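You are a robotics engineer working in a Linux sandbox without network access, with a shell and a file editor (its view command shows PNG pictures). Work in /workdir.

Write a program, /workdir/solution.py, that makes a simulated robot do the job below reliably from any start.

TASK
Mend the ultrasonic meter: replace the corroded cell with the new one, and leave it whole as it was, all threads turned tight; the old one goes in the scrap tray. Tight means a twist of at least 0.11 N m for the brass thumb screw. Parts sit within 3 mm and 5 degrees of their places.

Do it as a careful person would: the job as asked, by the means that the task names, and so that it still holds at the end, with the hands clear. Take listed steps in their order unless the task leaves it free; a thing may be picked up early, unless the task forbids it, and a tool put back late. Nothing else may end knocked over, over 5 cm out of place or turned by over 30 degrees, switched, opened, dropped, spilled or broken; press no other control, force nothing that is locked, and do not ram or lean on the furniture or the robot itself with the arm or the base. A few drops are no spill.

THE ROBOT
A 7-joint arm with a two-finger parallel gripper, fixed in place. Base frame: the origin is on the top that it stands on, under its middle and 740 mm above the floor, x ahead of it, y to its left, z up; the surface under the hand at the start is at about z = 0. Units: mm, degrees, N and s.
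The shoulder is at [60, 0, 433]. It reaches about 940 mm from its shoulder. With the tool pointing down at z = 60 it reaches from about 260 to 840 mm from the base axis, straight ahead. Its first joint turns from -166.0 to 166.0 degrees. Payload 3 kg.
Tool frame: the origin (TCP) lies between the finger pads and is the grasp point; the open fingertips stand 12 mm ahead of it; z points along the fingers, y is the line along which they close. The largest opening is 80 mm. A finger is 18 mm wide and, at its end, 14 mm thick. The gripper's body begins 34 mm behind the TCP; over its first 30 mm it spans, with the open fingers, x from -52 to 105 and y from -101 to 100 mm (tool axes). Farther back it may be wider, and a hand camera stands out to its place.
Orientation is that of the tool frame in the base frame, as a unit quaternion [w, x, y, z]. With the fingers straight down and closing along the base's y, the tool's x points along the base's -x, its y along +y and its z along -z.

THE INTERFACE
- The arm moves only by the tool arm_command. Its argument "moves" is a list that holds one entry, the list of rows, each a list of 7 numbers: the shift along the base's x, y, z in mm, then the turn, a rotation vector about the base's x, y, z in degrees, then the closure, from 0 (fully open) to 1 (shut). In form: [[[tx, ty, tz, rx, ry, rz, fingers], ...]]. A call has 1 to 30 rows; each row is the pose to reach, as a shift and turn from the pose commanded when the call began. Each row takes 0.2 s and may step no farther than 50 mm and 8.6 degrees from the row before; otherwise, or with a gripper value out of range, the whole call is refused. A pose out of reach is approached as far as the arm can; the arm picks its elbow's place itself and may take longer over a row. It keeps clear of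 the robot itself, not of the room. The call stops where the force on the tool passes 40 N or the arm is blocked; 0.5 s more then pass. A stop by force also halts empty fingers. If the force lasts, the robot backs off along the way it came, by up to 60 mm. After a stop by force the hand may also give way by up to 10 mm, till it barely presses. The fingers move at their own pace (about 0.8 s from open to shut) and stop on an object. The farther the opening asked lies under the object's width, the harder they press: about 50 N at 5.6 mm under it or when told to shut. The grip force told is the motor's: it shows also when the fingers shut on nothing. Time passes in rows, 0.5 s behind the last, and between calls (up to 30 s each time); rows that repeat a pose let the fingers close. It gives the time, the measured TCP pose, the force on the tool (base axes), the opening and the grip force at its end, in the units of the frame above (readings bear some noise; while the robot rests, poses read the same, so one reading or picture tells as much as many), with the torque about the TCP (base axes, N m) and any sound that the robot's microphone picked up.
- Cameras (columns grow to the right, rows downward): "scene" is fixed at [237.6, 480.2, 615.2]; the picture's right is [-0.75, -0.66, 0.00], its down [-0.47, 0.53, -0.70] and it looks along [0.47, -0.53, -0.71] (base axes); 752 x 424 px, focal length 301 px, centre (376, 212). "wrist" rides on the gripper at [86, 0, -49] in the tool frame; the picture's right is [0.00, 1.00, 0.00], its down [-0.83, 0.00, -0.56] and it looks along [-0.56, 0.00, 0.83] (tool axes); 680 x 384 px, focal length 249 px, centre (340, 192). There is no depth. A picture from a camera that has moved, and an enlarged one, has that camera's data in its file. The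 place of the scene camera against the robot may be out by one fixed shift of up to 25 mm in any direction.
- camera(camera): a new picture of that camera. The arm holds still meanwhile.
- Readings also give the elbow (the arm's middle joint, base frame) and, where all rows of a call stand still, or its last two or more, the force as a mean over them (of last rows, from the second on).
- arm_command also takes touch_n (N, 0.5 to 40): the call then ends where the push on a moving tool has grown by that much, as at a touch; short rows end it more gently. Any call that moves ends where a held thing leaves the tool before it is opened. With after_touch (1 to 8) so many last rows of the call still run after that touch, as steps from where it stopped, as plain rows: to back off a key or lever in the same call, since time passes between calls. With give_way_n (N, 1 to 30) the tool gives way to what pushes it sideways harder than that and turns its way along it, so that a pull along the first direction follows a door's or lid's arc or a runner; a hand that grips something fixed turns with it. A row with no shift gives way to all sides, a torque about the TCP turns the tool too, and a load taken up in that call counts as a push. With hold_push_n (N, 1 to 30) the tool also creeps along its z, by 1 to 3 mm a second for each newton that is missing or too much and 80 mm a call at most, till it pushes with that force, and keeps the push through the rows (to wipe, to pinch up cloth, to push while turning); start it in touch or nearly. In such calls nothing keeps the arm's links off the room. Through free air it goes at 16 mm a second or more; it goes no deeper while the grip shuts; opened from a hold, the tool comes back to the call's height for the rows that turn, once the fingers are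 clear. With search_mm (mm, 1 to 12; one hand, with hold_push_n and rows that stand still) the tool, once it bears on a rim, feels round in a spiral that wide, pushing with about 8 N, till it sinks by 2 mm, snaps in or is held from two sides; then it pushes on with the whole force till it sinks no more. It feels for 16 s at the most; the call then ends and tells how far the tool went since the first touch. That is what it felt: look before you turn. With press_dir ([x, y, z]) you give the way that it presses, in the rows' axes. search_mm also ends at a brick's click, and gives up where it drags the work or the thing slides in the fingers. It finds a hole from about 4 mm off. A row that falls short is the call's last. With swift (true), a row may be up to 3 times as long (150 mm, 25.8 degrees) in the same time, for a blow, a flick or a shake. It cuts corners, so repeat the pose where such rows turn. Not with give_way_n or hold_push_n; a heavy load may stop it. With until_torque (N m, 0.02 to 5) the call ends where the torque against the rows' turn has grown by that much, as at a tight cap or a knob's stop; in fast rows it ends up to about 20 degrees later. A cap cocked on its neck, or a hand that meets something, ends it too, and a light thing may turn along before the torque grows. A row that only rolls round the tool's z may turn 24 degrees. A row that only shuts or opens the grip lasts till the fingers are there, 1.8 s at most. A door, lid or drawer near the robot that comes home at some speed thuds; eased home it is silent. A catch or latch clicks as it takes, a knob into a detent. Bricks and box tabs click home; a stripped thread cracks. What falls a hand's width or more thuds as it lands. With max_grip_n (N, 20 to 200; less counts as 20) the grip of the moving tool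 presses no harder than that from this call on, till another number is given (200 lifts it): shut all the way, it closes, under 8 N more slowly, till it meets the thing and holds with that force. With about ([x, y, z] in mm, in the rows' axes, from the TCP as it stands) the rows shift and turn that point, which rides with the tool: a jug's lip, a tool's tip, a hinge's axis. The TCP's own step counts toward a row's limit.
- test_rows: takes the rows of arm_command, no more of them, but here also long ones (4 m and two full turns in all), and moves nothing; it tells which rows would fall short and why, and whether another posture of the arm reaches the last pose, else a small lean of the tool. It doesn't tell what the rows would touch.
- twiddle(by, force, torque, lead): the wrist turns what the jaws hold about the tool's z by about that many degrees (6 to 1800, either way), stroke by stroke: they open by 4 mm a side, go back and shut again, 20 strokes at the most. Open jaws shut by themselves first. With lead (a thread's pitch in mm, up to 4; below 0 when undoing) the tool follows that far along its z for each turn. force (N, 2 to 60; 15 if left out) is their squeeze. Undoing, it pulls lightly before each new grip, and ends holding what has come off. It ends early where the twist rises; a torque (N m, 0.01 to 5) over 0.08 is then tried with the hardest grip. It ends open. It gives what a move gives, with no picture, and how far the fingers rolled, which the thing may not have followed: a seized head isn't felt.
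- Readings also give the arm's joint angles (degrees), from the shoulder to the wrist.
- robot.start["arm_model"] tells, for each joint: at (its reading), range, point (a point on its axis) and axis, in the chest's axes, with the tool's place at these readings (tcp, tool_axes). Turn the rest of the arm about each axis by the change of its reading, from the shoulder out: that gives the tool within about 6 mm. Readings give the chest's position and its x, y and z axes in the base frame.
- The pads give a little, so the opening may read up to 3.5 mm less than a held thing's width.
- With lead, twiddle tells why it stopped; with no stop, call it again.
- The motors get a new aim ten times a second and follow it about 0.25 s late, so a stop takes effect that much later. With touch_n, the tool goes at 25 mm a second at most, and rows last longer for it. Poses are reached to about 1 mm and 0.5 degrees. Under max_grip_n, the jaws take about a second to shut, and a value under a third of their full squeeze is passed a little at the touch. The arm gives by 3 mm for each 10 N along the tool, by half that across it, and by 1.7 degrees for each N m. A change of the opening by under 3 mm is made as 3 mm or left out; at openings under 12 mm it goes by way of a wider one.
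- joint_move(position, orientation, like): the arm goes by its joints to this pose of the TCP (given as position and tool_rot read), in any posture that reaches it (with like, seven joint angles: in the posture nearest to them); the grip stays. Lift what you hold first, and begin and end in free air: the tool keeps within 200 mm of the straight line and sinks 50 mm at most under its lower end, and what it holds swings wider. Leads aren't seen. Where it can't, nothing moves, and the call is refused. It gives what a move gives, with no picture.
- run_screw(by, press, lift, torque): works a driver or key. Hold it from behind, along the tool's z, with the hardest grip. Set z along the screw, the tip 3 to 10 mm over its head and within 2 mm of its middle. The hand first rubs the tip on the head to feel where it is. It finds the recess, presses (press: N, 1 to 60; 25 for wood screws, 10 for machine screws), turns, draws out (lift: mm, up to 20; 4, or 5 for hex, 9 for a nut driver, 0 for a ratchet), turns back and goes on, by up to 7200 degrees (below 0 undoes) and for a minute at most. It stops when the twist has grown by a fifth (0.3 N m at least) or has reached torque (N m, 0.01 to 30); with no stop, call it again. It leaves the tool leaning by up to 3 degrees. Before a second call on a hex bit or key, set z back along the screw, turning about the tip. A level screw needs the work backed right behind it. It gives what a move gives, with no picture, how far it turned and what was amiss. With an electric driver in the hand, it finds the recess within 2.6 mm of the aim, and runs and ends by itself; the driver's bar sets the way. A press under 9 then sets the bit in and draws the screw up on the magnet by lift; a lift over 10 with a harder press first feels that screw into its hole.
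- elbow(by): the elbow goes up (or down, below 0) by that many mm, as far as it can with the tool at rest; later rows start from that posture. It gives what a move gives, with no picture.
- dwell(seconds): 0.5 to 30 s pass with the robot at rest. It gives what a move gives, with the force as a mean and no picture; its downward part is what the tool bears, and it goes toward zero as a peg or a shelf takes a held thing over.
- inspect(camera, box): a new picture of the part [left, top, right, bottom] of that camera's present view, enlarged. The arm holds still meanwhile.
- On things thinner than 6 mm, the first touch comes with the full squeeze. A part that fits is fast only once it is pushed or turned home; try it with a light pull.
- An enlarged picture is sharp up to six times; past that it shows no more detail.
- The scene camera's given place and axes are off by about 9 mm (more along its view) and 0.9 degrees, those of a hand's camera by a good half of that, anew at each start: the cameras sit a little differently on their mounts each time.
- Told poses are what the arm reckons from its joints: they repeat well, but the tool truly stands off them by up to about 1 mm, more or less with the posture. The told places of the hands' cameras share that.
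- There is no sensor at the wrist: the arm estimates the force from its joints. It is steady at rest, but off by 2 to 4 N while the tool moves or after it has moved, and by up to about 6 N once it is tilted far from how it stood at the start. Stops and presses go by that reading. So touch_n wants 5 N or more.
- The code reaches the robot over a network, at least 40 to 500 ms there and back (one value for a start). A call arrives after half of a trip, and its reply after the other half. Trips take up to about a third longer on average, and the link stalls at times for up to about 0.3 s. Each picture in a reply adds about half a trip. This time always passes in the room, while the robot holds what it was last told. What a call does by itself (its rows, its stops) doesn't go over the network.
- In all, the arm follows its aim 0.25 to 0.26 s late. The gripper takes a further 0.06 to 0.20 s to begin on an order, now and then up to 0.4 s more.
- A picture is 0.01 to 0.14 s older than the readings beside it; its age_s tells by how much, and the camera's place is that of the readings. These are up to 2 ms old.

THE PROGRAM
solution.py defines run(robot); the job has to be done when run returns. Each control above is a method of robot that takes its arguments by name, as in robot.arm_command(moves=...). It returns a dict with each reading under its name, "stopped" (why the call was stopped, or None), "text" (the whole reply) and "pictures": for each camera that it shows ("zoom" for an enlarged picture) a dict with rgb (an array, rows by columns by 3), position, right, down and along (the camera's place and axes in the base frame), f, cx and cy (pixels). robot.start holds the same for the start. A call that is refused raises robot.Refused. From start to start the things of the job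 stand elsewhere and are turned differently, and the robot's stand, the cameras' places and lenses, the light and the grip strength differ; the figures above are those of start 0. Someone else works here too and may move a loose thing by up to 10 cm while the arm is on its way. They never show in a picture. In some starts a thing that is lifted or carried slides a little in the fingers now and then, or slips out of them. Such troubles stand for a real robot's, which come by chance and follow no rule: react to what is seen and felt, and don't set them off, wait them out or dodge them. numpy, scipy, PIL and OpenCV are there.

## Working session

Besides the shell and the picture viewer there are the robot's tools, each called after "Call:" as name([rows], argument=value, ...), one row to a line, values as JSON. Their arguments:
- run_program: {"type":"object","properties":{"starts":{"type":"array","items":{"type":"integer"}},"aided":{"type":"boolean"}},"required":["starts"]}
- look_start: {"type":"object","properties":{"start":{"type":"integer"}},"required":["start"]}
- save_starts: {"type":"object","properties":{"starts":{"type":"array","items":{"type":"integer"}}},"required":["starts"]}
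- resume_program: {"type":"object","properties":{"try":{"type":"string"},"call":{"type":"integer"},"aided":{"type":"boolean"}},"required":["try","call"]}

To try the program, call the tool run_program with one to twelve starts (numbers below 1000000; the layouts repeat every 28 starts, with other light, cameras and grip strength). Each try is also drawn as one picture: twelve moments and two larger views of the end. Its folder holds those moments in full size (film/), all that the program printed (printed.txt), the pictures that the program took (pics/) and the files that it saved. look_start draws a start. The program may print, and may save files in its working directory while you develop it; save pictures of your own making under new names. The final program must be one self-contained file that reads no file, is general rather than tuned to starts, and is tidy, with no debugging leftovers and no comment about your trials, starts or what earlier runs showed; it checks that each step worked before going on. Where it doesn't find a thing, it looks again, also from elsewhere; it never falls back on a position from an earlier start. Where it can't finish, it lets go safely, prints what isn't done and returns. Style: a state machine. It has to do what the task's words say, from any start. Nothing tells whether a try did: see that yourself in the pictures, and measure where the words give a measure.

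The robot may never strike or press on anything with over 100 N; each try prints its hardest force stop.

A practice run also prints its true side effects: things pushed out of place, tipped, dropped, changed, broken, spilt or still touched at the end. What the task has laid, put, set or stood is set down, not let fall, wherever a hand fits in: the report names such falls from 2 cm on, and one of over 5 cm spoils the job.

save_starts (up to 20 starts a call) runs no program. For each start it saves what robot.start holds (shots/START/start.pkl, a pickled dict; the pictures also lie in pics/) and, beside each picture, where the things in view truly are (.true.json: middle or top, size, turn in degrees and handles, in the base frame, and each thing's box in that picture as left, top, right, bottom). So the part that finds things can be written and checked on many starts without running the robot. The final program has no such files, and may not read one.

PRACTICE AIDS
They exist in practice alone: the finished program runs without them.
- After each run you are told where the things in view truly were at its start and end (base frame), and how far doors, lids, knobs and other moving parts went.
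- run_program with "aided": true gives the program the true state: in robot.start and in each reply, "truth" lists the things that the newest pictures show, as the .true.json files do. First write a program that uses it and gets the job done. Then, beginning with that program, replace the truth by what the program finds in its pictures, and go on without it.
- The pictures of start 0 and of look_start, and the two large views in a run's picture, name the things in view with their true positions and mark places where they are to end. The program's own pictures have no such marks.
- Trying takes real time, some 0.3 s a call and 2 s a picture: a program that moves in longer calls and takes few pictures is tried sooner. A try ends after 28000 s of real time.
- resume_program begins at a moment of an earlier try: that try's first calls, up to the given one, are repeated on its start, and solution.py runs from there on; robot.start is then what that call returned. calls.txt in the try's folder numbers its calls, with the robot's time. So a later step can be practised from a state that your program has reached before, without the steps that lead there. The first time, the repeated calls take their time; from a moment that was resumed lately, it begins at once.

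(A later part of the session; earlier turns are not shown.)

```bash
cd /workdir && cat src/d_arm.py src/z_dev.py x_notight.py build.sh show.sh
```

```text
# ---------------------------------------------------------------- the arm

class Blocked(Exception):
    """The arm met something, or found no way."""


class Dropped(Exception):
    """The held thing has left the fingers; the arguments are its name and the pose from which it fell."""


class Unfinished(Exception):
    """The job can't be carried on."""


def azimuth(pose):
    return heading(place(pose)[:2] - SHOULDER)


def wrist_angle(tool):
    """About where the arm's last joint stands at that tool pose."""
    return wrap(azimuth(tool) - yaw_of(tool) + 225.0) - 45.0


def tool_at(point, wrist):
    """The tool pointing down at a point, with the last joint at about that angle."""
    return level(*point, heading(np.asarray(point)[:2] - SHOULDER) + 180.0 - wrist) @ DOWN


def wrist_frame(tool):
    """A frame on the tool's axis at the height of the wrist, with x away from the shoulder and z up the tool."""
    up, outward = -tool[:3, 2], np.append(place(tool)[:2] - SHOULDER, 0.0)
    left = unit(np.cross(up, outward))
    frame = np.eye(4)
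    frame[:3] = np.stack([np.cross(left, up), left, up, place(tool) + WRIST_BEHIND * up], 1)
    return frame


def reachable(tool):
    wrist = apply(wrist_frame(tool), (-WRIST_INWARD, 0, 0))
    return (np.linalg.norm(wrist - (*SHOULDER, SHOULDER_Z)) < WRIST_REACH
            and np.linalg.norm(place(tool)[:2] - SHOULDER) > 250
            and WRIST_ANGLES[0] <= wrist_angle(tool) <= WRIST_ANGLES[1])


def wrist_strain(tool):
    """A cost for turning the last joint far from the middle of its range."""
    off = abs(wrist_angle(tool) + 50)
    return off / 100 + max(off - 140, 0) / 4


def wrist_solids(tool):
    frame = wrist_frame(tool)
    return [(frame, box) for box in WRIST_BOXES]


def hand_solids(tool, opening, narrowest=None):
    return [(tool, box) for box in HAND_BOXES + finger_boxes(opening, narrowest)] + wrist_solids(tool)


def straight_way(start, end, step, turn=8.0):
    """Poses from start (left out) to end; the hand rolls the way round that its last joint allows."""
    roll = wrap(azimuth(end) - azimuth(start)) - (wrist_angle(end) - wrist_angle(start))
    if abs(wrap(yaw_of(end) - yaw_of(start))) < 20:
        roll = wrap(roll)
    lean = rotation_between(start, motion(rz=-roll) @ end)
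    count = max(1, int(np.ceil(max(distance(start, end) / step, np.hypot(roll, np.linalg.norm(lean)) / turn))))
    shift_and_lean, spin = np.append(place(end) - place(start), lean), np.array([0, 0, 0, 0, 0, roll])
    return [stepped(stepped(start, share * shift_and_lean), share * spin) for share in np.arange(1, count + 1) / count]


@dataclass
class Load:
    """What the hand holds: its name, its width between the pads, and its pose in the tool frame."""
    name: str
    width: float
    pose: np.ndarray


class Arm:
    """The robot's controls in terms of tool poses, with the newest readings."""

    def __init__(self, robot):
        self.robot = robot
        self.reading = robot.start
        self.aim = self.pose  # the commanded pose, from which rows count
        self.closure = 0.0
        self.load = None
        self.lens = robot.start["pictures"]["wrist"]
        self.mount = inverse(self.pose) @ told_pose(self.lens)
        self.mount_error = np.zeros(6)
        self.cast = None

    @property
    def pose(self):
        w, x, y, z = self.reading["tool_rot"]
        pose = np.eye(4)
        pose[:3, :3], pose[:3, 3] = Rotation.from_quat([x, y, z, w]).as_matrix(), self.reading["position"]
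        return pose

    @property
    def width(self):
        return self.reading["grip_width"]

    @property
    def force(self):
        return np.array(self.reading["wrist_force"], float)

    @property
    def held(self):
        """The pose of the held thing."""
        return self.pose @ self.load.pose

    def bringing(self, pose):
        """The tool pose that brings the held thing to a pose."""
        return pose @ inverse(self.load.pose)

    def holds(self, width):
        return self.reading["gripper_force"] > 3 and -4.5 < self.width - width < 3

    def solids(self, tool, opening=None):
        solids = hand_solids(tool, self.width if opening is None else opening)
        return solids + [(tool @ self.load.pose, SHAPES[self.load.name][0])] if self.load else solids

    def rows(self, rows, **options):
        """Run rows; gives why they were stopped, or None."""
        self.reading = self.robot.arm_command(moves=[[[float(value) for value in row] for row in rows]], **options)
        self.closure, aim = rows[-1][6], stepped(self.aim, rows[-1][:6])
        if self.reading["stopped"] or distance(aim, self.pose) > 10:
            self.aim = self.pose
        elif distance(aim, self.pose) < 1.5 and np.any(rows[-1][:6]):
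            self.aim = stepped(aim, 0.25 * step_between(aim, self.pose))
        else:
            self.aim = aim
        if self.load and not self.holds(self.load.width):
            dropped, self.load = Dropped(self.load.name, self.held), None
            raise dropped
        return self.reading["stopped"]

    def follow(self, poses, **options):
        """Go through closely spaced poses; gives why the arm stopped short, or None."""
        while poses:
            rows = []
            while poses and len(rows) < 29 and np.linalg.norm(rotation_between(self.aim, poses[0])) < 165:
                rows.append([*step_between(self.aim, poses[0]), self.closure])
                poses = poses[1:]
            stopped = self.rows(rows + rows[-1:], **options)
            if stopped:
                return stopped
        return None

    def move(self, *corners, step=40.0):
        """Go through free air by way of the corners."""
        starts = (self.aim,) + corners[:-1]
        stopped = self.follow([pose for a, b in zip(starts, corners) for pose in straight_way(a, b, step)])
        if stopped and distance(self.pose, corners[-1]) > 3:
            raise Blocked(stopped)

    def feel(self, goal, force, step=4.0, **options):
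        """Go slowly toward a pose until the push has grown by that force; gives the mm that are left."""
        self.follow(straight_way(self.aim, goal, step), touch_n=force, **options)
        return distance(self.pose, goal)

    def open(self, opening):
        self.load = None
        if abs(self.width - opening) > 1.5 or self.reading["gripper_force"] > 3:
            self.rows([[0, 0, 0, 0, 0, 0, 1 - opening / 80]])

    def shut(self, force):
        self.rows([[0, 0, 0, 0, 0, 0, 1.0]], max_grip_n=force)

    def twiddle(self, **arguments):
        """Let the wrist turn a screw; gives the reply's words."""
        self.reading = self.robot.twiddle(**arguments)
        self.closure, self.aim = 1 - self.width / 80, self.pose
        return self.reading["text"]

    def _view(self, picture):
        fingers = [(self.pose, grown(box, 1.0)) for box in finger_boxes(self.width)]
        return View(picture, self.mount_error, self.cast, fingers)

    def look(self):
        """A picture of the bench; what the hand holds counts as being in the way."""
        view = self._view(self.robot.camera(camera="wrist")["pictures"]["wrist"])
        if self.load:
            view.blockers.append((self.held, grown(SHAPES[self.load.name][0], 3)))
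        return view

    def look_at(self, points):
        """An enlarged picture that takes in those points."""
        whole = View(self.lens)
        pixels = whole.project(points, self.pose @ self.mount @ motion(*self.mount_error))
        low, high = np.clip(pixels.min(0), 0, whole.size), np.clip(pixels.max(0), 0, whole.size)
        size = whole.size * np.clip(((high - low) / whole.size).max(), 0.2, 1.0)
        corner = np.clip((low + high - size) / 2, 0, whole.size - size)
        box = [int(value) for value in (*corner, *(corner + size))]
        return self._view(self.robot.inspect(camera="wrist", box=box)["pictures"]["zoom"])


# ================================================================ DEV ONLY
import pickle as _pk, time as _time, traceback as _tb
_REC, _LOG, _EVENTS = [], [], []
_TRUTH = {}
def _log(*a): _LOG.append(' '.join(str(x) for x in a))
def _fmt(v):
    if isinstance(v, np.ndarray) and v.shape == (4, 4):
        return '(%.1f %.1f %.1f y%.1f p%.1f r%.1f)' % (*v[:3, 3], yaw_of(v), np.degrees(np.arcsin(np.clip(v[2, 0], -1, 1))), np.degrees(np.arcsin(np.clip(v[2, 1], -1, 1))))
    if isinstance(v, np.ndarray): return str(np.round(v, 2).tolist())
    if isinstance(v, float): return '%.2f' % v
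    return str(v)
def _truth(names):
    return ' | '.join('%s %s y%s t%s' % (t['name'][-9:], t.get('centre', t.get('top')), t['yaw'], t.get('tilt')) for t in _TRUTH.values() if any(n in t['name'] for n in names))
def _note(self, tag, **k):
    names = [n for key in list(k) + [tag] for n in {'meter': ['cover'], 'cover': ['cover'], 'cell': ['new cell' if self.old_binned else 'corroded'], 'new': ['new cell'], 'old': ['corroded'], 'tray': ['tray'], 'leaflet': ['leaf'], 'screw': ['screw']}.get(key, [])]
    _log('%6.1f %s' % (self.arm.reading['time'], tag), ' '.join('%s=%s' % (a, _fmt(b)) for a, b in k.items()), ('  TRUE ' + _truth(names)) if _TRUTH and names else '')
    if tag == 'held' and k.get('guess') is not None:
        m = k.get('cell', k.get('cover'))
        if m is None: _EVENTS.append('held-unseen')
        elif distance(m, k['guess']) > 3: _EVENTS.append('slid%.0f' % distance(m, k['guess']))
Job.note = _note
class _Spy:
    def __init__(s, r): s.r = r; s.start = r.start; s.Refused = r.Refused; s.n = 0; s.last = r.start; s.state = ''
    def __getattr__(s, name):
        f = getattr(s.r, name)
        def call(**k):
            d = f(**k); s.n += 1
            ts = d.get('truth') or []
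            if any('screw' in t['name'] for t in ts):
                for key in [key for key in _TRUTH if 'screw' in key]: del _TRUTH[key]
            for i, t in enumerate(ts): _TRUTH[t['name'] + (str(i) if 'screw' in t['name'] else '')] = t
            if 'position' in d: s.last = d
            if name in ('camera', 'inspect'):
                p = list(d['pictures'].values())[0]
                _REC.append(dict(n=s.n, state=s.state, kind=name, cam=k['camera'], pic={a: b for a, b in p.items() if a != 'rgb'}, truth=d.get('truth'),
                                 reading={a: b for a, b in s.last.items() if a not in ('pictures', 'truth', 'text', 'arm_model')}))
            elif 'position' in d:
                if d.get('stopped') or d.get('sound') or _VERBOSE:
                    _log('     #%d %s t%.1f p%s F%s w%s g%s J7 %.0f %s %s' % (s.n, name, d['time'], d['position'], d['wrist_force'], d['grip_width'], d['gripper_force'], d['joint angles'][6], (d['stopped'] or '')[:70], d.get('sound') or ''))
            return d
        return call
_VERBOSE = False
_SHORT = {'locate_meter': 'L', 'survey': 'S', 'undo_screw': 'u', 'fetch_cover': 'fC', 'park_cover': 'pC', 'pull_old_cell': 'pull', 'bin_old_cell': 'bin', 'check_tray': 'ct',
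          'fetch_cell': 'fc', 'insert_cell': 'ins', 'check_cell': 'cc', 'seat_cover': 'sC', 'start_screw': 's', 'tighten_screw': 't', 'withdraw': 'W', 'back_off': 'BACK'}
_run = run
def run(robot):
    spy = _Spy(robot)
    jobs = []
    for name, f in list(vars(Job).items()):
        if callable(f) and f.__code__.co_argcount == 1 and not name.startswith('_') and name in _STATES:
            def wrap_(f, name):
                def g(self):
                    if not jobs: jobs.append(self)
                    spy.state = name; _EVENTS.append(_SHORT.get(name, name))
                    _log('%6.1f == %s (call %d)' % (self.arm.reading['time'], name, spy.n))
                    try: return f(self)
                    except Exception as e:
                        _EVENTS.append('!%s(%s)' % (type(e).__name__, str(e.args[0] if e.args else '')[:60]))
                        _log('       !! %s %s at %s' % (type(e).__name__, e.args[:1], [x.name + ':' + str(x.lineno) for x in _tb.extract_tb(e.__traceback__)][1:])); raise
                return g
            setattr(Job, name, wrap_(f, name))
    try: _run(spy)
    finally:
        j = jobs[0]
        j.note('end', meter=j.meter)
        open('log.txt', 'w').write('\n'.join(_LOG) + '\n'); print(' '.join(_EVENTS))
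        _pk.dump(dict(rec=_REC, mount=j.arm.mount_error, cast=j.arm.cast, meter=j.meter, leaflet=j.leaflet, things=j.things, truth=_TRUTH), open('rec.pkl', 'wb'))
_STATES = [s for s in STATES if s != "choose_step"]
Job.start_screw=lambda self: 'withdraw'
#!/bin/bash
# build.sh [dev]
cd /workdir
cat src/a_geom.py src/b_view.py src/c_find.py src/d_arm.py src/e_job.py > solution.py
if [ "$1" = dev ]; then cat src/z_dev.py >> solution.py; [ -n "$2" ] && echo "$2" >> solution.py; fi
python3 -c "import ast;ast.parse(open('solution.py').read())" && wc -l solution.py
#!/bin/bash
# show.sh run start...
r=$1; shift
for s in "$@"; do echo "######## $s"; grep -v ' lcd \| pull rise\|screw   ' runs/${r}_start$s/log.txt | cut -c1-${W:-230}; done
```

```bash
cd /workdir && sed -n 1,420p src/e_job.py
```

```text
# ---------------------------------------------------------------- ways to grasp

@dataclass
class Grasp:
    """A way to take a cell: the tool's pose in the cell's frame, and the cell's in the tool's once it is centred."""
    cost: float
    tool: np.ndarray
    opening: float
    width: float
    in_hand: np.ndarray


# opening, shift across the cell, turn about the upright, lean about the cell's axis, cost
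SIDE_GRIPS = [(34, 0, 0, 0, 0), (25, 0, 0, 0, 1)] + [
    (opening, side * shift, side * turn, side * lean, cost) for side in (-1, 1)
    for opening, shift, turn, lean, cost in ((50, 12, 0, 0, 5), (76, 25, 0, 0, 8), (25, 0, 0, 10, 5),
                                             (40, 0, 25, 0, 6), (48, 0, 38, 0, 12))]
# opening, shift along the cell, turn about the upright, cost
END_GRIPS = [(66, 0, 0, 0), (58, 0, 0, 1), (80, -11, 0, 4), (80, 11, 0, 4), (72, 0, -12, 6), (72, 0, 12, 6)]


@cache
def cell_grasps():
    """All the ways to take a lying cell, by its sides or by its ends, the plainest first."""
    grasps = []
    for facing, height, tilt, along in grid((0, 180), (4.5, 6, 7.5, 9), (0, -12, 12, -24, 24, -36, 36),
                                            (0, -4, 4, -11, 11, -18, 18)):
        hand = motion(rz=facing) @ motion(ry=tilt) @ motion(z=height) @ DOWN
        for opening, shift, turn, lean, cost in SIDE_GRIPS:
            grasps.append(Grasp(cost + height + abs(tilt) + abs(along) / 2,
                                motion(along, shift, rx=lean) @ motion(rz=turn) @ hand,
                                opening, 2 * CELL_RADIUS, inverse(motion(along) @ hand)))
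    for facing, height, tilt in grid((90, 270), (4.5, 7, 10, 13, 16), range(-48, 49, 6)):
        above = motion(z=height) @ DOWN
        for opening, along, turn, cost in END_GRIPS:
            grasps.append(Grasp(cost + height + abs(tilt) / 2 + 12,
                                motion(along, rz=facing + turn) @ motion(ry=tilt) @ above,
                                opening, CELL_LENGTH, inverse(motion(rz=facing) @ above)))
    return sorted(grasps, key=lambda grasp: grasp.cost)


def upright(pose):
    """The same long axis, rolled so that y is level."""
    return level(*place(pose), yaw_of(pose)) @ motion(ry=-np.degrees(np.arcsin(pose[2, 0])))


def from_above(frame, height):
    """The tool pointing down at that height of a frame, facing the way along its x that suits the wrist."""
    return min((frame @ motion(z=height, rz=facing) @ DOWN for facing in (0, 180)), key=wrist_strain)


def first_found(poses):
    return next((pose for pose in poses if pose is not None), None)


# ---------------------------------------------------------------- the job

TRAVEL_Z = 380.0
COVER_GRIP_Z = 23.0
STROKE, STROKE_ROWS = 235.0, 10
TIGHT_TORQUES = (0.15, 0.15, 0.125, 0.125)


class Job:
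    """What is known of the bench, and one method for each state. A state returns the next one's name."""

    def __init__(self, robot):
        self.arm = Arm(robot)
        self.start_views = [View(picture) for picture in robot.start["pictures"].values()]
        self.meter = self.leaflet = None
        self.things = dict.fromkeys(SHAPES)  # where each loose thing last was
        self.screws = {1: "tight", -1: "tight"}
        self.cover_state = "on"
        self.old_pulled = self.old_binned = self.new_seated = False

    @property
    def wanted_cell(self):
        return "new cell" if self.old_binned else "old cell"

    @property
    def cover_home(self):
        return raised(self.meter, DECK_Z)

    @property
    def seat(self):
        return raised(self.meter, CELL_SEAT_Z)

    def left_to_do(self):
        steps = [("the old cell is not in the scrap tray", self.old_binned),
                 ("the new cell is not in the meter", self.new_seated),
                 ("the cover is not on the meter", self.cover_state == "on"),
                 ("the thumb screws are not tight", all(state == "tight" for state in self.screws.values()))]
        return [words for words, done in steps if not done]

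    def choose_step(self):
        screws = set(self.screws.values())
        if not self.new_seated:
            if screws != {"loose"}:
                return "undo_screw"
            if self.cover_state != "parked":
                return "fetch_cover"
            return "fetch_cell" if self.old_pulled else "pull_old_cell"
        if self.cover_state != "on":
            return "fetch_cover" if screws == {"loose"} else "undo_screw"
        if "loose" in screws:
            return "start_screw"
        return "tighten_screw" if "started" in screws else "withdraw"

    # ------------------------------------------------------------ getting about

    def obstacles(self, *without):
        """All that is known to be in the way, but for what is held and what is named."""
        without += (self.arm.load.name,) if self.arm.load else ()
        solids = [(np.eye(4), box) for box in ROBOT_STAND + [TABLE] * ("table" not in without)]
        solids += [(self.meter, box) for box in METER_PARTS + CELL_HOLDER + SCREW_STAND + PEG_STRIP]
        if self.leaflet is not None:
            solids += [(self.leaflet @ pose, box) for pose, box in leaflet_solids()]
        for name, pose in self.things.items():
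            if pose is not None and name not in without:
                solids += [(pose, box) for box in SHAPES[name]]
        return pack(solids)

    def room(self, tool, obstacles, opening=None):
        return gap(pack(self.arm.solids(tool, opening)), obstacles)

    def travel(self, goal):
        """Go to a pose by the lowest way that keeps clear of everything known."""
        start, obstacles = self.arm.pose, self.obstacles()
        margin, step = (15.0, 20.0) if self.arm.load else (8.0, 40.0)
        if distance(start, goal) < 12:
            margin = max(min(margin, self.room(start, obstacles) - 1, self.room(goal, obstacles) - 1), 2.0)
        heights = np.arange(max(start[2, 3], goal[2, 3]), TRAVEL_Z + 6, 6)
        ways = [(start, goal)] + [(raised(start, z - start[2, 3]), raised(goal, z - goal[2, 3])) for z in heights]
        for first, last in ways:
            if all(self.room(pose, obstacles) > margin for pose in straight_way(first, last, 12, 6)):
                break
        corners = [pose for pose, end in ((first, start), (last, goal)) if distance(pose, end) > 1]
        self.arm.move(*corners, goal, step=step)

    def lookout(self, point, z, wrist):
        """A clear pose at least that high above a point, drawn in toward the robot as far as the arm needs."""
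        offset = np.asarray(point)[:2] - SHOULDER
        tool = tool_at((*(SHOULDER + np.clip(np.linalg.norm(offset), 330, 720) * unit(offset)), z), wrist)
        while self.meter is not None and tool[2, 3] < TRAVEL_Z and self.room(tool, self.obstacles()) < 20:
            tool = raised(tool, 20)
        return tool

    def search(self, name, find):
        """Look for a loose thing above its last place, then from all round. Gives the view that showed it."""
        last = self.things[name]
        spots = [] if last is None else [(place(last), last[2, 3] + 150, wrist_angle(self.arm.pose))]
        spots += [] if last is None else [(place(last), 240, wrist) for wrist in (70, -50, -170)]
        spots += [(place(self.meter), 320, wrist) for wrist in (-170, -50, 70)]
        spots += [(apply(self.meter, (x, y, 0)), 280, wrist)
                  for x, y, wrist in ((220, 0, -170), (120, -150, -50), (-150, -120, 70), (-180, 90, -50),
                                      (90, 120, -170), (220, 0, 10), (0, -120, 60), (-100, 100, 60))]
        for point, z, wrist in spots:
            self.travel(self.lookout(point, z, np.clip(wrist, -170, 70)))
            view = self.arm.look()
            pose = find(view)
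            if pose is not None:
                self.things[name] = pose
                return view
        raise Unfinished(f"the {name} was not found")

    def free_spot(self, yaws, z, opening):
        """A tool pose that sets the held thing on the open table in front of the meter, its origin at height z."""
        load, obstacles, here = self.arm.load, self.obstacles("table"), place(self.arm.pose)[:2]
        others = [pose for name, pose in self.things.items()
                  if name in ("cover", "new cell") and name != load.name and pose is not None]
        choices = []
        for x, y, yaw in grid(range(-240, 261, 20), range(-160, 61, 20), yaws):
            spot = self.meter @ level(x, y, z, yaw)
            tool, crowding = spot @ inverse(load.pose), sum(max(190 - distance(spot, other), 0) for other in others)
            choices.append((np.linalg.norm(place(spot)[:2] - here) + abs(yaw) + 3 * crowding
                            + 10 * wrist_strain(tool), tool))
        for margin in (14, 6):
            for _, tool in sorted(choices, key=lambda choice: choice[0]):
                if reachable(tool) and self.room(tool, obstacles, opening) > margin:
                    return tool
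        raise Unfinished("there is no free place on the table")

    def take(self, tool, load):
        """Go down to a tool pose with open fingers and shut them on the thing."""
        arm = self.arm
        left = arm.feel(tool, 9)
        if left > 4:
            raise Blocked("the fingers met something on the way down")
        if left > 0.8 and arm.reading["stopped"]:
            arm.move(raised(arm.pose, 1))
        arm.shut(200)
        if not arm.holds(load.width):
            raise Blocked(f"the fingers did not close on the {load.name}")
        arm.load = load

    def release(self, opening, rise):
        """Let go of the held thing and draw the hand up."""
        self.things[self.arm.load.name] = self.arm.held
        self.arm.open(opening)
        self.arm.move(raised(self.arm.pose, rise))

    def close_look(self, pose, box, margin):
        return self.arm.look_at(apply(pose, corners_of(grown(box, margin))))

    # ------------------------------------------------------------ getting to know the bench

    def locate_meter(self):
        arm = self.arm
        spots = [place(pose) for view in self.start_views for score, pose in find_meter(view)[:2] if score > 0.75]
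        arm.move(raised(arm.pose, max(TRAVEL_Z - arm.pose[2, 3], 0)))
        for spot, wrist in [(spot, 0.0) for spot in spots] + [(place(arm.pose), wrist) for wrist in (-45, 45, -135)]:
            arm.move(self.lookout(spot, TRAVEL_Z, wrist))
            for score, meter in find_meter(arm.look())[:2]:
                if score > 0.75 and self.confirm_meter(meter):
                    return "survey"
        raise Unfinished("the meter was not found")

    def confirm_meter(self, meter):
        """Look at a likely meter from another side; a drawing or a chance likeness doesn't stay in place."""
        self.arm.move(self.lookout(place(meter), TRAVEL_Z, 65.0))
        view = self.arm.look()
        for score, again in find_meter(view)[:3]:
            if score > 0.75 and distance(again, meter) < 35 and abs(wrap(yaw_of(again) - yaw_of(meter))) < 12:
                self.set_meter(again)
                self.arm.cast = view.cast
                return True
        return False

    def set_meter(self, meter):
        self.meter = meter
        self.things.update({"cover": self.cover_home, "old cell": self.seat})

    def survey(self):
        arm, views = self.arm, []
        for wrist in (65.0, -55.0, -170.0):
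            self.travel(self.lookout(place(self.meter), 340.0, wrist))
            views.append(arm.look())
        self.leaflet = find_leaflet(views, self.meter)
        self.calibrate_camera()
        for view in views:
            view.pose = view.told @ motion(*arm.mount_error)
        self.leaflet = find_leaflet(views, self.meter)
        self.things["scrap tray"] = first_found(find_tray(view) for view in views)
        self.things["new cell"] = first_found(find_cell(view, "new cell", self.meter, self.leaflet) for view in views)
        self.note("survey", leaflet=self.leaflet, tray=self.things["scrap tray"], new=self.things["new cell"])
        return "choose_step"

    def calibrate_camera(self):
        arm, sightings = self.arm, []
        for wrist, x, z in ((-170, 75, 185), (-110, -35, 175), (-50, 75, 175), (10, -35, 190), (70, 75, 180)):
            self.travel(tool_at(apply(self.meter, (x, 45, z)), wrist))
            view = self.close_look(self.meter, (*LCD, LCD_Z, LCD_Z), 24)
            view.blockers += [(self.cover_home, box) for box in [grown(COVER_BOX, 1)] + HEAD_BOXES]
            rough = match_lcd(view, self.meter, 26, np.arange(-6, 6.1, 1.5))
            pose, share = fit_outline([view], lcd_outline, rough, (5, 5, 8, 1, 1, 3), (3, 1.5, 0.8), dark_line=True)
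            self.note("lcd", share=share, pose=pose)
            if share > 0.7:
                sightings.append((view, pose))
        if len(sightings) < 3:
            raise Blocked("the display was not made out")
        arm.mount_error, meter, strain = calibrate(sightings, self.meter)
        self.set_meter(meter)
        self.note("calibrated", strain=strain, mount=arm.mount_error, meter=self.meter)

    # ------------------------------------------------------------ the thumb screws

    def screw_pose(self, end, out, wrist):
        """The tool on the head of a screw that stands out by that many mm."""
        return tool_at(apply(self.meter, (end * SCREW_X, 0, DECK_Z + COVER_HEIGHT + 14 + out)), wrist)

    def reach_screw(self, end, out, wrist):
        goal = self.screw_pose(end, out, wrist)
        self.arm.open(30)
        self.travel(raised(goal, 28))
        if self.arm.feel(goal, 9) > 3:
            raise Blocked("the fingers met something at a screw")

    def stroke(self, way, grip):
        """Grip the head, turn it (1 undoes, -1 tightens) along its thread, let go and roll back."""
        rise, opened = way * THREAD_PITCH * STROKE / 360, 1 - 28 / 80
        shares = np.arange(1, STROKE_ROWS + 1) / STROKE_ROWS
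        turn = [[0, 0, rise * share, 0, 0, way * STROKE * share, 1.0] for share in shares]
        back = [[0, 0, rise, 0, 0, way * STROKE * (1 - share), opened] for share in (0, *shares, 1)]
        self.arm.shut(grip)
        if not self.arm.holds(2 * HEAD_RADIUS):
            raise Blocked("the fingers did not close on a screw's head")
        stopped = self.arm.rows(turn + turn[-1:] + back)
        if stopped:
            raise Blocked(stopped)

    def screw_is_held(self):
        """Try the screw between the fingers with a light pull."""
        arm = self.arm
        arm.shut(200)
        start = arm.aim
        held = arm.feel(raised(start, 3.5), 8, step=1.2) > 1.8
        self.note("pull", rise=arm.pose[2, 3] - start[2, 3], force=arm.force, grip=arm.reading["gripper_force"])
        arm.open(28)
        arm.move(start)
        return held

    def leave_screw(self, end, state):
        self.screws[end] = state
        self.note("screw", state=state)
        self.arm.move(raised(self.arm.pose, 28))
        return "choose_step"

    def undo_screw(self):
        end = next(end for end, state in self.screws.items() if state != "loose")
        fresh = self.screws[end] == "tight"
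        self.reach_screw(end, 0 if fresh else THREAD_PITCH * THREAD_ANGLE / 360, 70)
        self.screws[end] = "started"
        for _ in range(int(THREAD_ANGLE / STROKE) if fresh else 0):
            self.stroke(1, 200)
        for _ in range(12):
            self.stroke(1, 200)
            if not self.screw_is_held():
                return self.leave_screw(end, "loose")
        raise Blocked("a screw does not come off its thread")

    def start_screw(self):
        end = next(end for end, state in self.screws.items() if state == "loose")
        self.reach_screw(end, THREAD_PITCH * THREAD_ANGLE / 360, -165)
        self.stroke(-1, 20)
        for _ in range(3):
            self.stroke(-1, 20)
            if self.screw_is_held():
                return self.leave_screw(end, "started")
        self.cover_state = "astray"
        raise Blocked("a screw does not take its thread")

    def tighten_screw(self):
        arm = self.arm
        end = next(end for end, state in reversed(self.screws.items()) if state == "started")
        strokes = int(THREAD_ANGLE / STROKE) - 2
        self.reach_screw(end, THREAD_PITCH * strokes * STROKE / 360, -165)
        for _ in range(strokes):
            self.stroke(-1, 20)
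        for torque in TIGHT_TORQUES:
            arm.move(self.screw_pose(end, 0.3, -100))
            words = arm.twiddle(by=720, force=15, torque=torque, lead=THREAD_PITCH)
            self.note("screw", torque=torque, words=words.split("chest axes")[1].split("\n", 1)[1:])
            if "rose to the torque" in words:
                arm.shut(200)
                arm.move(arm.aim @ motion(rz=10))
                arm.open(30)
                return self.leave_screw(end, "tight")
        raise Blocked("a screw does not come tight")

    # ------------------------------------------------------------ the cover

    def fit_cover(self, guess):
        """The cover's pose from a close look at where it should be, or None."""
        view = self.close_look(guess, COVER_BOX, 10)
        cover, share = fit_outline([view], cover_outline, guess, (4, 4, 2, 3, 3, 4), (5, 2.5, 1, 0.6))
        self.note("seen", cover=cover, share=share)
        return cover if share > 0.55 else None

    def fetch_cover(self):
        arm = self.arm
        arm.open(58)
        if self.cover_state != "on":
            last = self.things["cover"]
            self.search("cover", lambda view: find_cover(view, last))
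        self.travel(from_above(self.things["cover"], COVER_GRIP_Z + 45))
        cover, self.cover_state = self.fit_cover(self.things["cover"]), "astray"
        if cover is None:
            return "fetch_cover"
        self.things["cover"] = cover
        grasp = from_above(cover, COVER_GRIP_Z)
        arm.move(raised(grasp, 20))
        self.take(grasp, Load("cover", COVER_WIDTH, inverse(grasp) @ cover))
        if arm.feel(raised(arm.pose, 6), 14, step=2) > 3:
            arm.move(grasp)
            self.release(58, 30)
            self.cover_state, self.screws = "on", dict.fromkeys(self.screws, "started")
            return "choose_step"
        arm.move(raised(grasp, 30 if cover[2, 3] > 40 else 12), step=10)
        return "seat_cover" if self.new_seated else "park_cover"

    def measure_held_cover(self):
        guess = self.arm.held
        cover = fit_held_cover(self.close_look(guess, COVER_BOX, 8), guess)
        self.note("held", cover=cover, guess=guess)
        if cover is not None:
            self.arm.load.pose = inverse(self.arm.pose) @ cover
        return cover is not None

    def park_cover(self):
        arm = self.arm
        self.travel(raised(self.free_spot((0,), 0, 58), 22))
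        self.measure_held_cover()
        goal = arm.bringing(level(*place(arm.held)[:2], -2, yaw_of(arm.held)))
        arm.move(raised(goal, 12))
        if arm.feel(goal, 12) > 4:
            arm.feel(goal, 12)
        self.release(58, 45)
        self.cover_state = "parked"
        self.note("parked", cover=self.things["cover"])
        return "choose_step"

    def seat_cover(self):
        arm, home = self.arm, self.cover_home
        self.travel(arm.bringing(raised(home, 40)))
        for height in (28, 9):
            if not self.measure_held_cover():
                return "back_off"
            arm.move(arm.bringing(raised(home, max(arm.held[2, 3] - DECK_Z, height))), arm.bringing(raised(home, height)), step=6)
        self.measure_held_cover()
        arm.move(arm.bringing(raised(home, 8)))
        goal = arm.bringing(raised(home, -1.5))
        if arm.feel(goal, 12, step=2) > 4:
            arm.feel(goal, 12, step=2)
        self.release(58, 45)
        cover = self.fit_cover(self.things["cover"])
        corners = corners_of(COVER_BOX)
        if cover is not None and np.abs(apply(cover, corners) - apply(home, corners)).max() < 2.2:
            self.things["cover"], self.cover_state = home, "on"
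```

```bash
cd /workdir && sed -n '421,$p' src/e_job.py
```

```text
        return "choose_step"

    # ------------------------------------------------------------ the cells

    def suits_holder(self, in_hand, width, obstacles):
        """Whether a cell that is held in that way can be pressed into the holder."""
        tool = self.seat @ inverse(in_hand)
        return (width < CELL_LENGTH and reachable(tool) and wrist_strain(tool) < 6 and tilt_of(tool) < 16
                and gap(pack(hand_solids(tool, 25, width)), obstacles) > 1.2)

    def plan_cell_grasp(self, name):
        """The plainest way to take a cell that leaves the hand clear of all else, or None."""
        cell, obstacles, best = self.things[name], self.obstacles(name), (np.inf, None)
        for grasp in cell_grasps():
            if grasp.cost > best[0]:
                break
            tool = cell @ grasp.tool
            if reachable(tool) and gap(pack(hand_solids(tool, grasp.opening, grasp.width)), obstacles) > 0.8:
                cost = grasp.cost + wrist_strain(tool) + max(40 - gap(pack(wrist_solids(tool)), obstacles), 0) / 2
                if name == "new cell":
                    direct = self.suits_holder(grasp.in_hand, grasp.width, obstacles)
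                    cost += wrist_strain(self.seat @ inverse(grasp.in_hand)) if direct else 14
                best = min(best, (cost, grasp), key=lambda plan: plan[0])
        return best[1]

    def fetch_cell(self):
        arm, name = self.arm, self.wanted_cell

        def find(view):
            return find_cell(view, name, self.meter, self.leaflet)

        far = self.search(name, find)
        rough, grasp = self.things[name], self.plan_cell_grasp(name)
        self.note("rough", cell=rough, cost=grasp and grasp.cost)
        arm.open(grasp.opening if grasp else 50)
        self.travel(raised(rough @ grasp.tool, 50) if grasp else self.lookout(place(rough), 80, wrist_angle(arm.pose)))
        near = self.close_look(rough, CELL_BOX, 18)
        cell = find(near)
        if cell is None or distance(cell, rough) > 12:
            self.things[name] = rough if cell is None else cell
            return "fetch_cell"
        cell, share = fit_outline([near, far], cell_outline, cell, (4, 4, 4, .01, 5, 6), (3, 1.5, 1))
        self.things[name] = cell = upright(raised(cell, max(CELL_RADIUS - cell[2, 3], 0)))
        grasp = self.plan_cell_grasp(name)
        if grasp is None:
            raise Blocked(f"the fingers find no room at the {name}")
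        tool = cell @ grasp.tool
        self.note("fine", cell=cell, share=share, cost=grasp.cost, tool=tool, opening=grasp.opening, width=grasp.width)
        arm.open(grasp.opening)
        self.travel(raised(tool, 28))
        self.take(tool, Load(name, grasp.width, grasp.in_hand))
        arm.move(raised(tool, 25), step=8)
        return "insert_cell" if self.old_binned else "bin_old_cell"

    def pull_old_cell(self):
        grasp = from_above(self.seat, 3.5)
        self.arm.open(25)
        self.travel(raised(grasp, 28))
        self.old_pulled = True
        self.take(grasp, Load("old cell", 2 * CELL_RADIUS, inverse(grasp) @ self.seat))
        self.arm.move(raised(grasp, 25), step=4)
        return "bin_old_cell"

    def plan_drop(self):
        """A tool pose that holds the cell just over the tray's floor."""
        arm, obstacles, choices = self.arm, self.obstacles("scrap tray"), []
        for x, y, yaw, tilt in grid((0, -22, 22), (0, -10, 10), range(0, 360, 15), (0, -10, 10, -20, 20)):
            z = TRAY_FLOOR + CELL_RADIUS + 3 + 26 * np.sin(np.radians(abs(tilt)))
            tool = arm.bringing(self.things["scrap tray"] @ level(x, y, z, yaw) @ motion(ry=tilt))
            roll = abs(wrist_angle(tool) - wrist_angle(arm.pose))
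            across = abs(np.sin(np.radians(yaw))) * (20 if arm.load.width < CELL_LENGTH else 200)
            choices.append((abs(x) + 3 * abs(y) + 4 * abs(tilt) + 0.1 * roll + across + 3 * wrist_strain(tool), tool))
        for _, tool in sorted(choices, key=lambda choice: choice[0]):
            if reachable(tool) and self.room(tool, obstacles, arm.width + 9) > 6:
                return tool
        raise Blocked("the tray is out of reach")

    def bin_old_cell(self):
        arm = self.arm
        if self.things["scrap tray"] is None:
            self.search("scrap tray", find_tray)
        drop = self.plan_drop()
        self.travel(self.lookout(place(drop) - 55 * drop[:3, 0], 120, wrist_angle(drop)))
        last, self.things["scrap tray"] = self.things["scrap tray"], find_tray(arm.look())
        self.note("seen", tray=self.things["scrap tray"])
        if self.things["scrap tray"] is None or distance(last, self.things["scrap tray"]) > 15:
            return "bin_old_cell"
        drop = self.plan_drop()
        self.travel(raised(drop, 40))
        if arm.feel(drop, 7) > 15:
            raise Blocked("the cell met something over the tray")
        self.release(arm.width + 9, 100)
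        return "check_tray"

    def check_tray(self):
        self.arm.open(58)
        self.close_look(self.things["scrap tray"], TRAY_PARTS[-1], 25)
        self.note("binned", old=self.things["old cell"])
        self.old_binned = True
        return "choose_step"

    def lay_cell_down(self):
        """Put the cell on the open table, where it can be taken as the holder needs."""
        arm, opening = self.arm, self.arm.width + 10
        goal = self.free_spot(range(-90, 91, 30), CELL_RADIUS + 0.5, opening)
        self.travel(raised(goal, 20))
        arm.feel(goal, 7)
        self.release(opening, 30)
        return "choose_step"

    def measure_held_cell(self):
        """See how the cell lies in the fingers, and whether it can go into the holder like that."""
        arm = self.arm
        cell = fit_held_cell(self.close_look(arm.held, CELL_BOX, 10), arm.load.name, arm.held)
        self.note("held", cell=cell, guess=arm.held)
        if cell is not None:
            arm.load.pose = inverse(arm.pose) @ cell
        return cell is not None and self.suits_holder(arm.load.pose, arm.load.width, self.obstacles())

    def insert_cell(self):
        arm, seat = self.arm, self.seat
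        if not self.suits_holder(arm.load.pose, arm.load.width, self.obstacles()):
            return "lay_cell_down"
        self.travel(arm.bringing(seat @ motion(y=-45, z=34)))
        for height in (34, 21):
            if not self.measure_held_cell():
                return "lay_cell_down"
            arm.move(arm.bringing(raised(seat, height)), step=15)
        self.measure_held_cell()
        arm.move(arm.bringing(raised(seat, 19)))
        arm.feel(arm.bringing(raised(seat, -6)), 22, step=2.5)
        self.note("pressed", cell=arm.held, force=arm.force)
        if arm.held[2, 3] > seat[2, 3] + 4:
            arm.move(raised(arm.pose, 20), step=5)
            return "insert_cell"
        arm.move(arm.pose)
        self.release(25, 25)
        return "check_cell"

    def check_cell(self):
        """Press the cell home with the shut fingertips, and see that it lies the right way round."""
        arm, seat = self.arm, self.seat
        on_top = from_above(seat, CELL_RADIUS + FINGERTIP)
        arm.open(6)
        arm.move(raised(on_top, 10))
        arm.feel(raised(on_top, -6), 18, step=2.5)
        proud = arm.pose[2, 3] - on_top[2, 3]
        arm.move(raised(on_top, 40))
        arm.open(58)
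        view = self.close_look(seat, CELL_BOX, 12)
        band, body = (view.sample(view.hue_map(hue), view.project(apply(seat, grid(xs, (-4, 0, 4), [8]))))
                      for hue, xs in (("red", (18, 20, 22)), ("green", range(-20, 13, 4))))
        self.note("cell", proud=proud, band=float(np.median(band)), body=float(np.percentile(body, 70)))
        self.new_seated = -3 < proud < 1.5 and np.median(band) > 0.08 and np.percentile(body, 70) > 0.05
        return "choose_step"

    # ------------------------------------------------------------ ending, and mishaps

    def withdraw(self):
        self.travel(self.lookout(place(self.meter), 280, -45))
        return "done"

    def back_off(self):
        """Get clear after a mishap; what is still held is set down, to be taken afresh."""
        arm = self.arm
        if not arm.load and (arm.reading["gripper_force"] > 3 or arm.closure == 1):
            arm.open(min(max(arm.width + 9, 25), 80))
        arm.follow(straight_way(arm.pose, raised(arm.pose, min(35, max(TRAVEL_Z - arm.pose[2, 3], 0))), 10))
        if arm.load:
            return "park_cover" if arm.load.name == "cover" else "lay_cell_down"
        return "choose_step" if self.things["scrap tray"] is not None or self.arm.mount_error.any() else "locate_meter"

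    def note(self, *a, **k):
        pass


# Each state, and how often it may be entered before the job is given up.
STATES = {"locate_meter": 3, "survey": 3, "choose_step": 90, "undo_screw": 10, "fetch_cover": 16, "park_cover": 8,
          "pull_old_cell": 3, "bin_old_cell": 10, "check_tray": 5, "fetch_cell": 24, "lay_cell_down": 8,
          "insert_cell": 12, "check_cell": 6, "seat_cover": 8, "start_screw": 8, "tighten_screw": 6, "withdraw": 3,
          "back_off": 24}


def run(robot):
    job, state, visits = Job(robot), "locate_meter", Counter()
    try:
        while state != "done":
            visits[state] += 1
            if visits[state] > STATES[state]:
                raise Unfinished(f"the step {state} failed again and again")
            try:
                state = getattr(job, state)()
            except Dropped as dropped:
                name, job.things[name] = dropped.args
                state = "back_off"
            except (Blocked, robot.Refused):
                state = "back_off"
    except Unfinished as reason:
        print(f"Stopped: {reason}. Not done: {'; '.join(job.left_to_do())}.")
```

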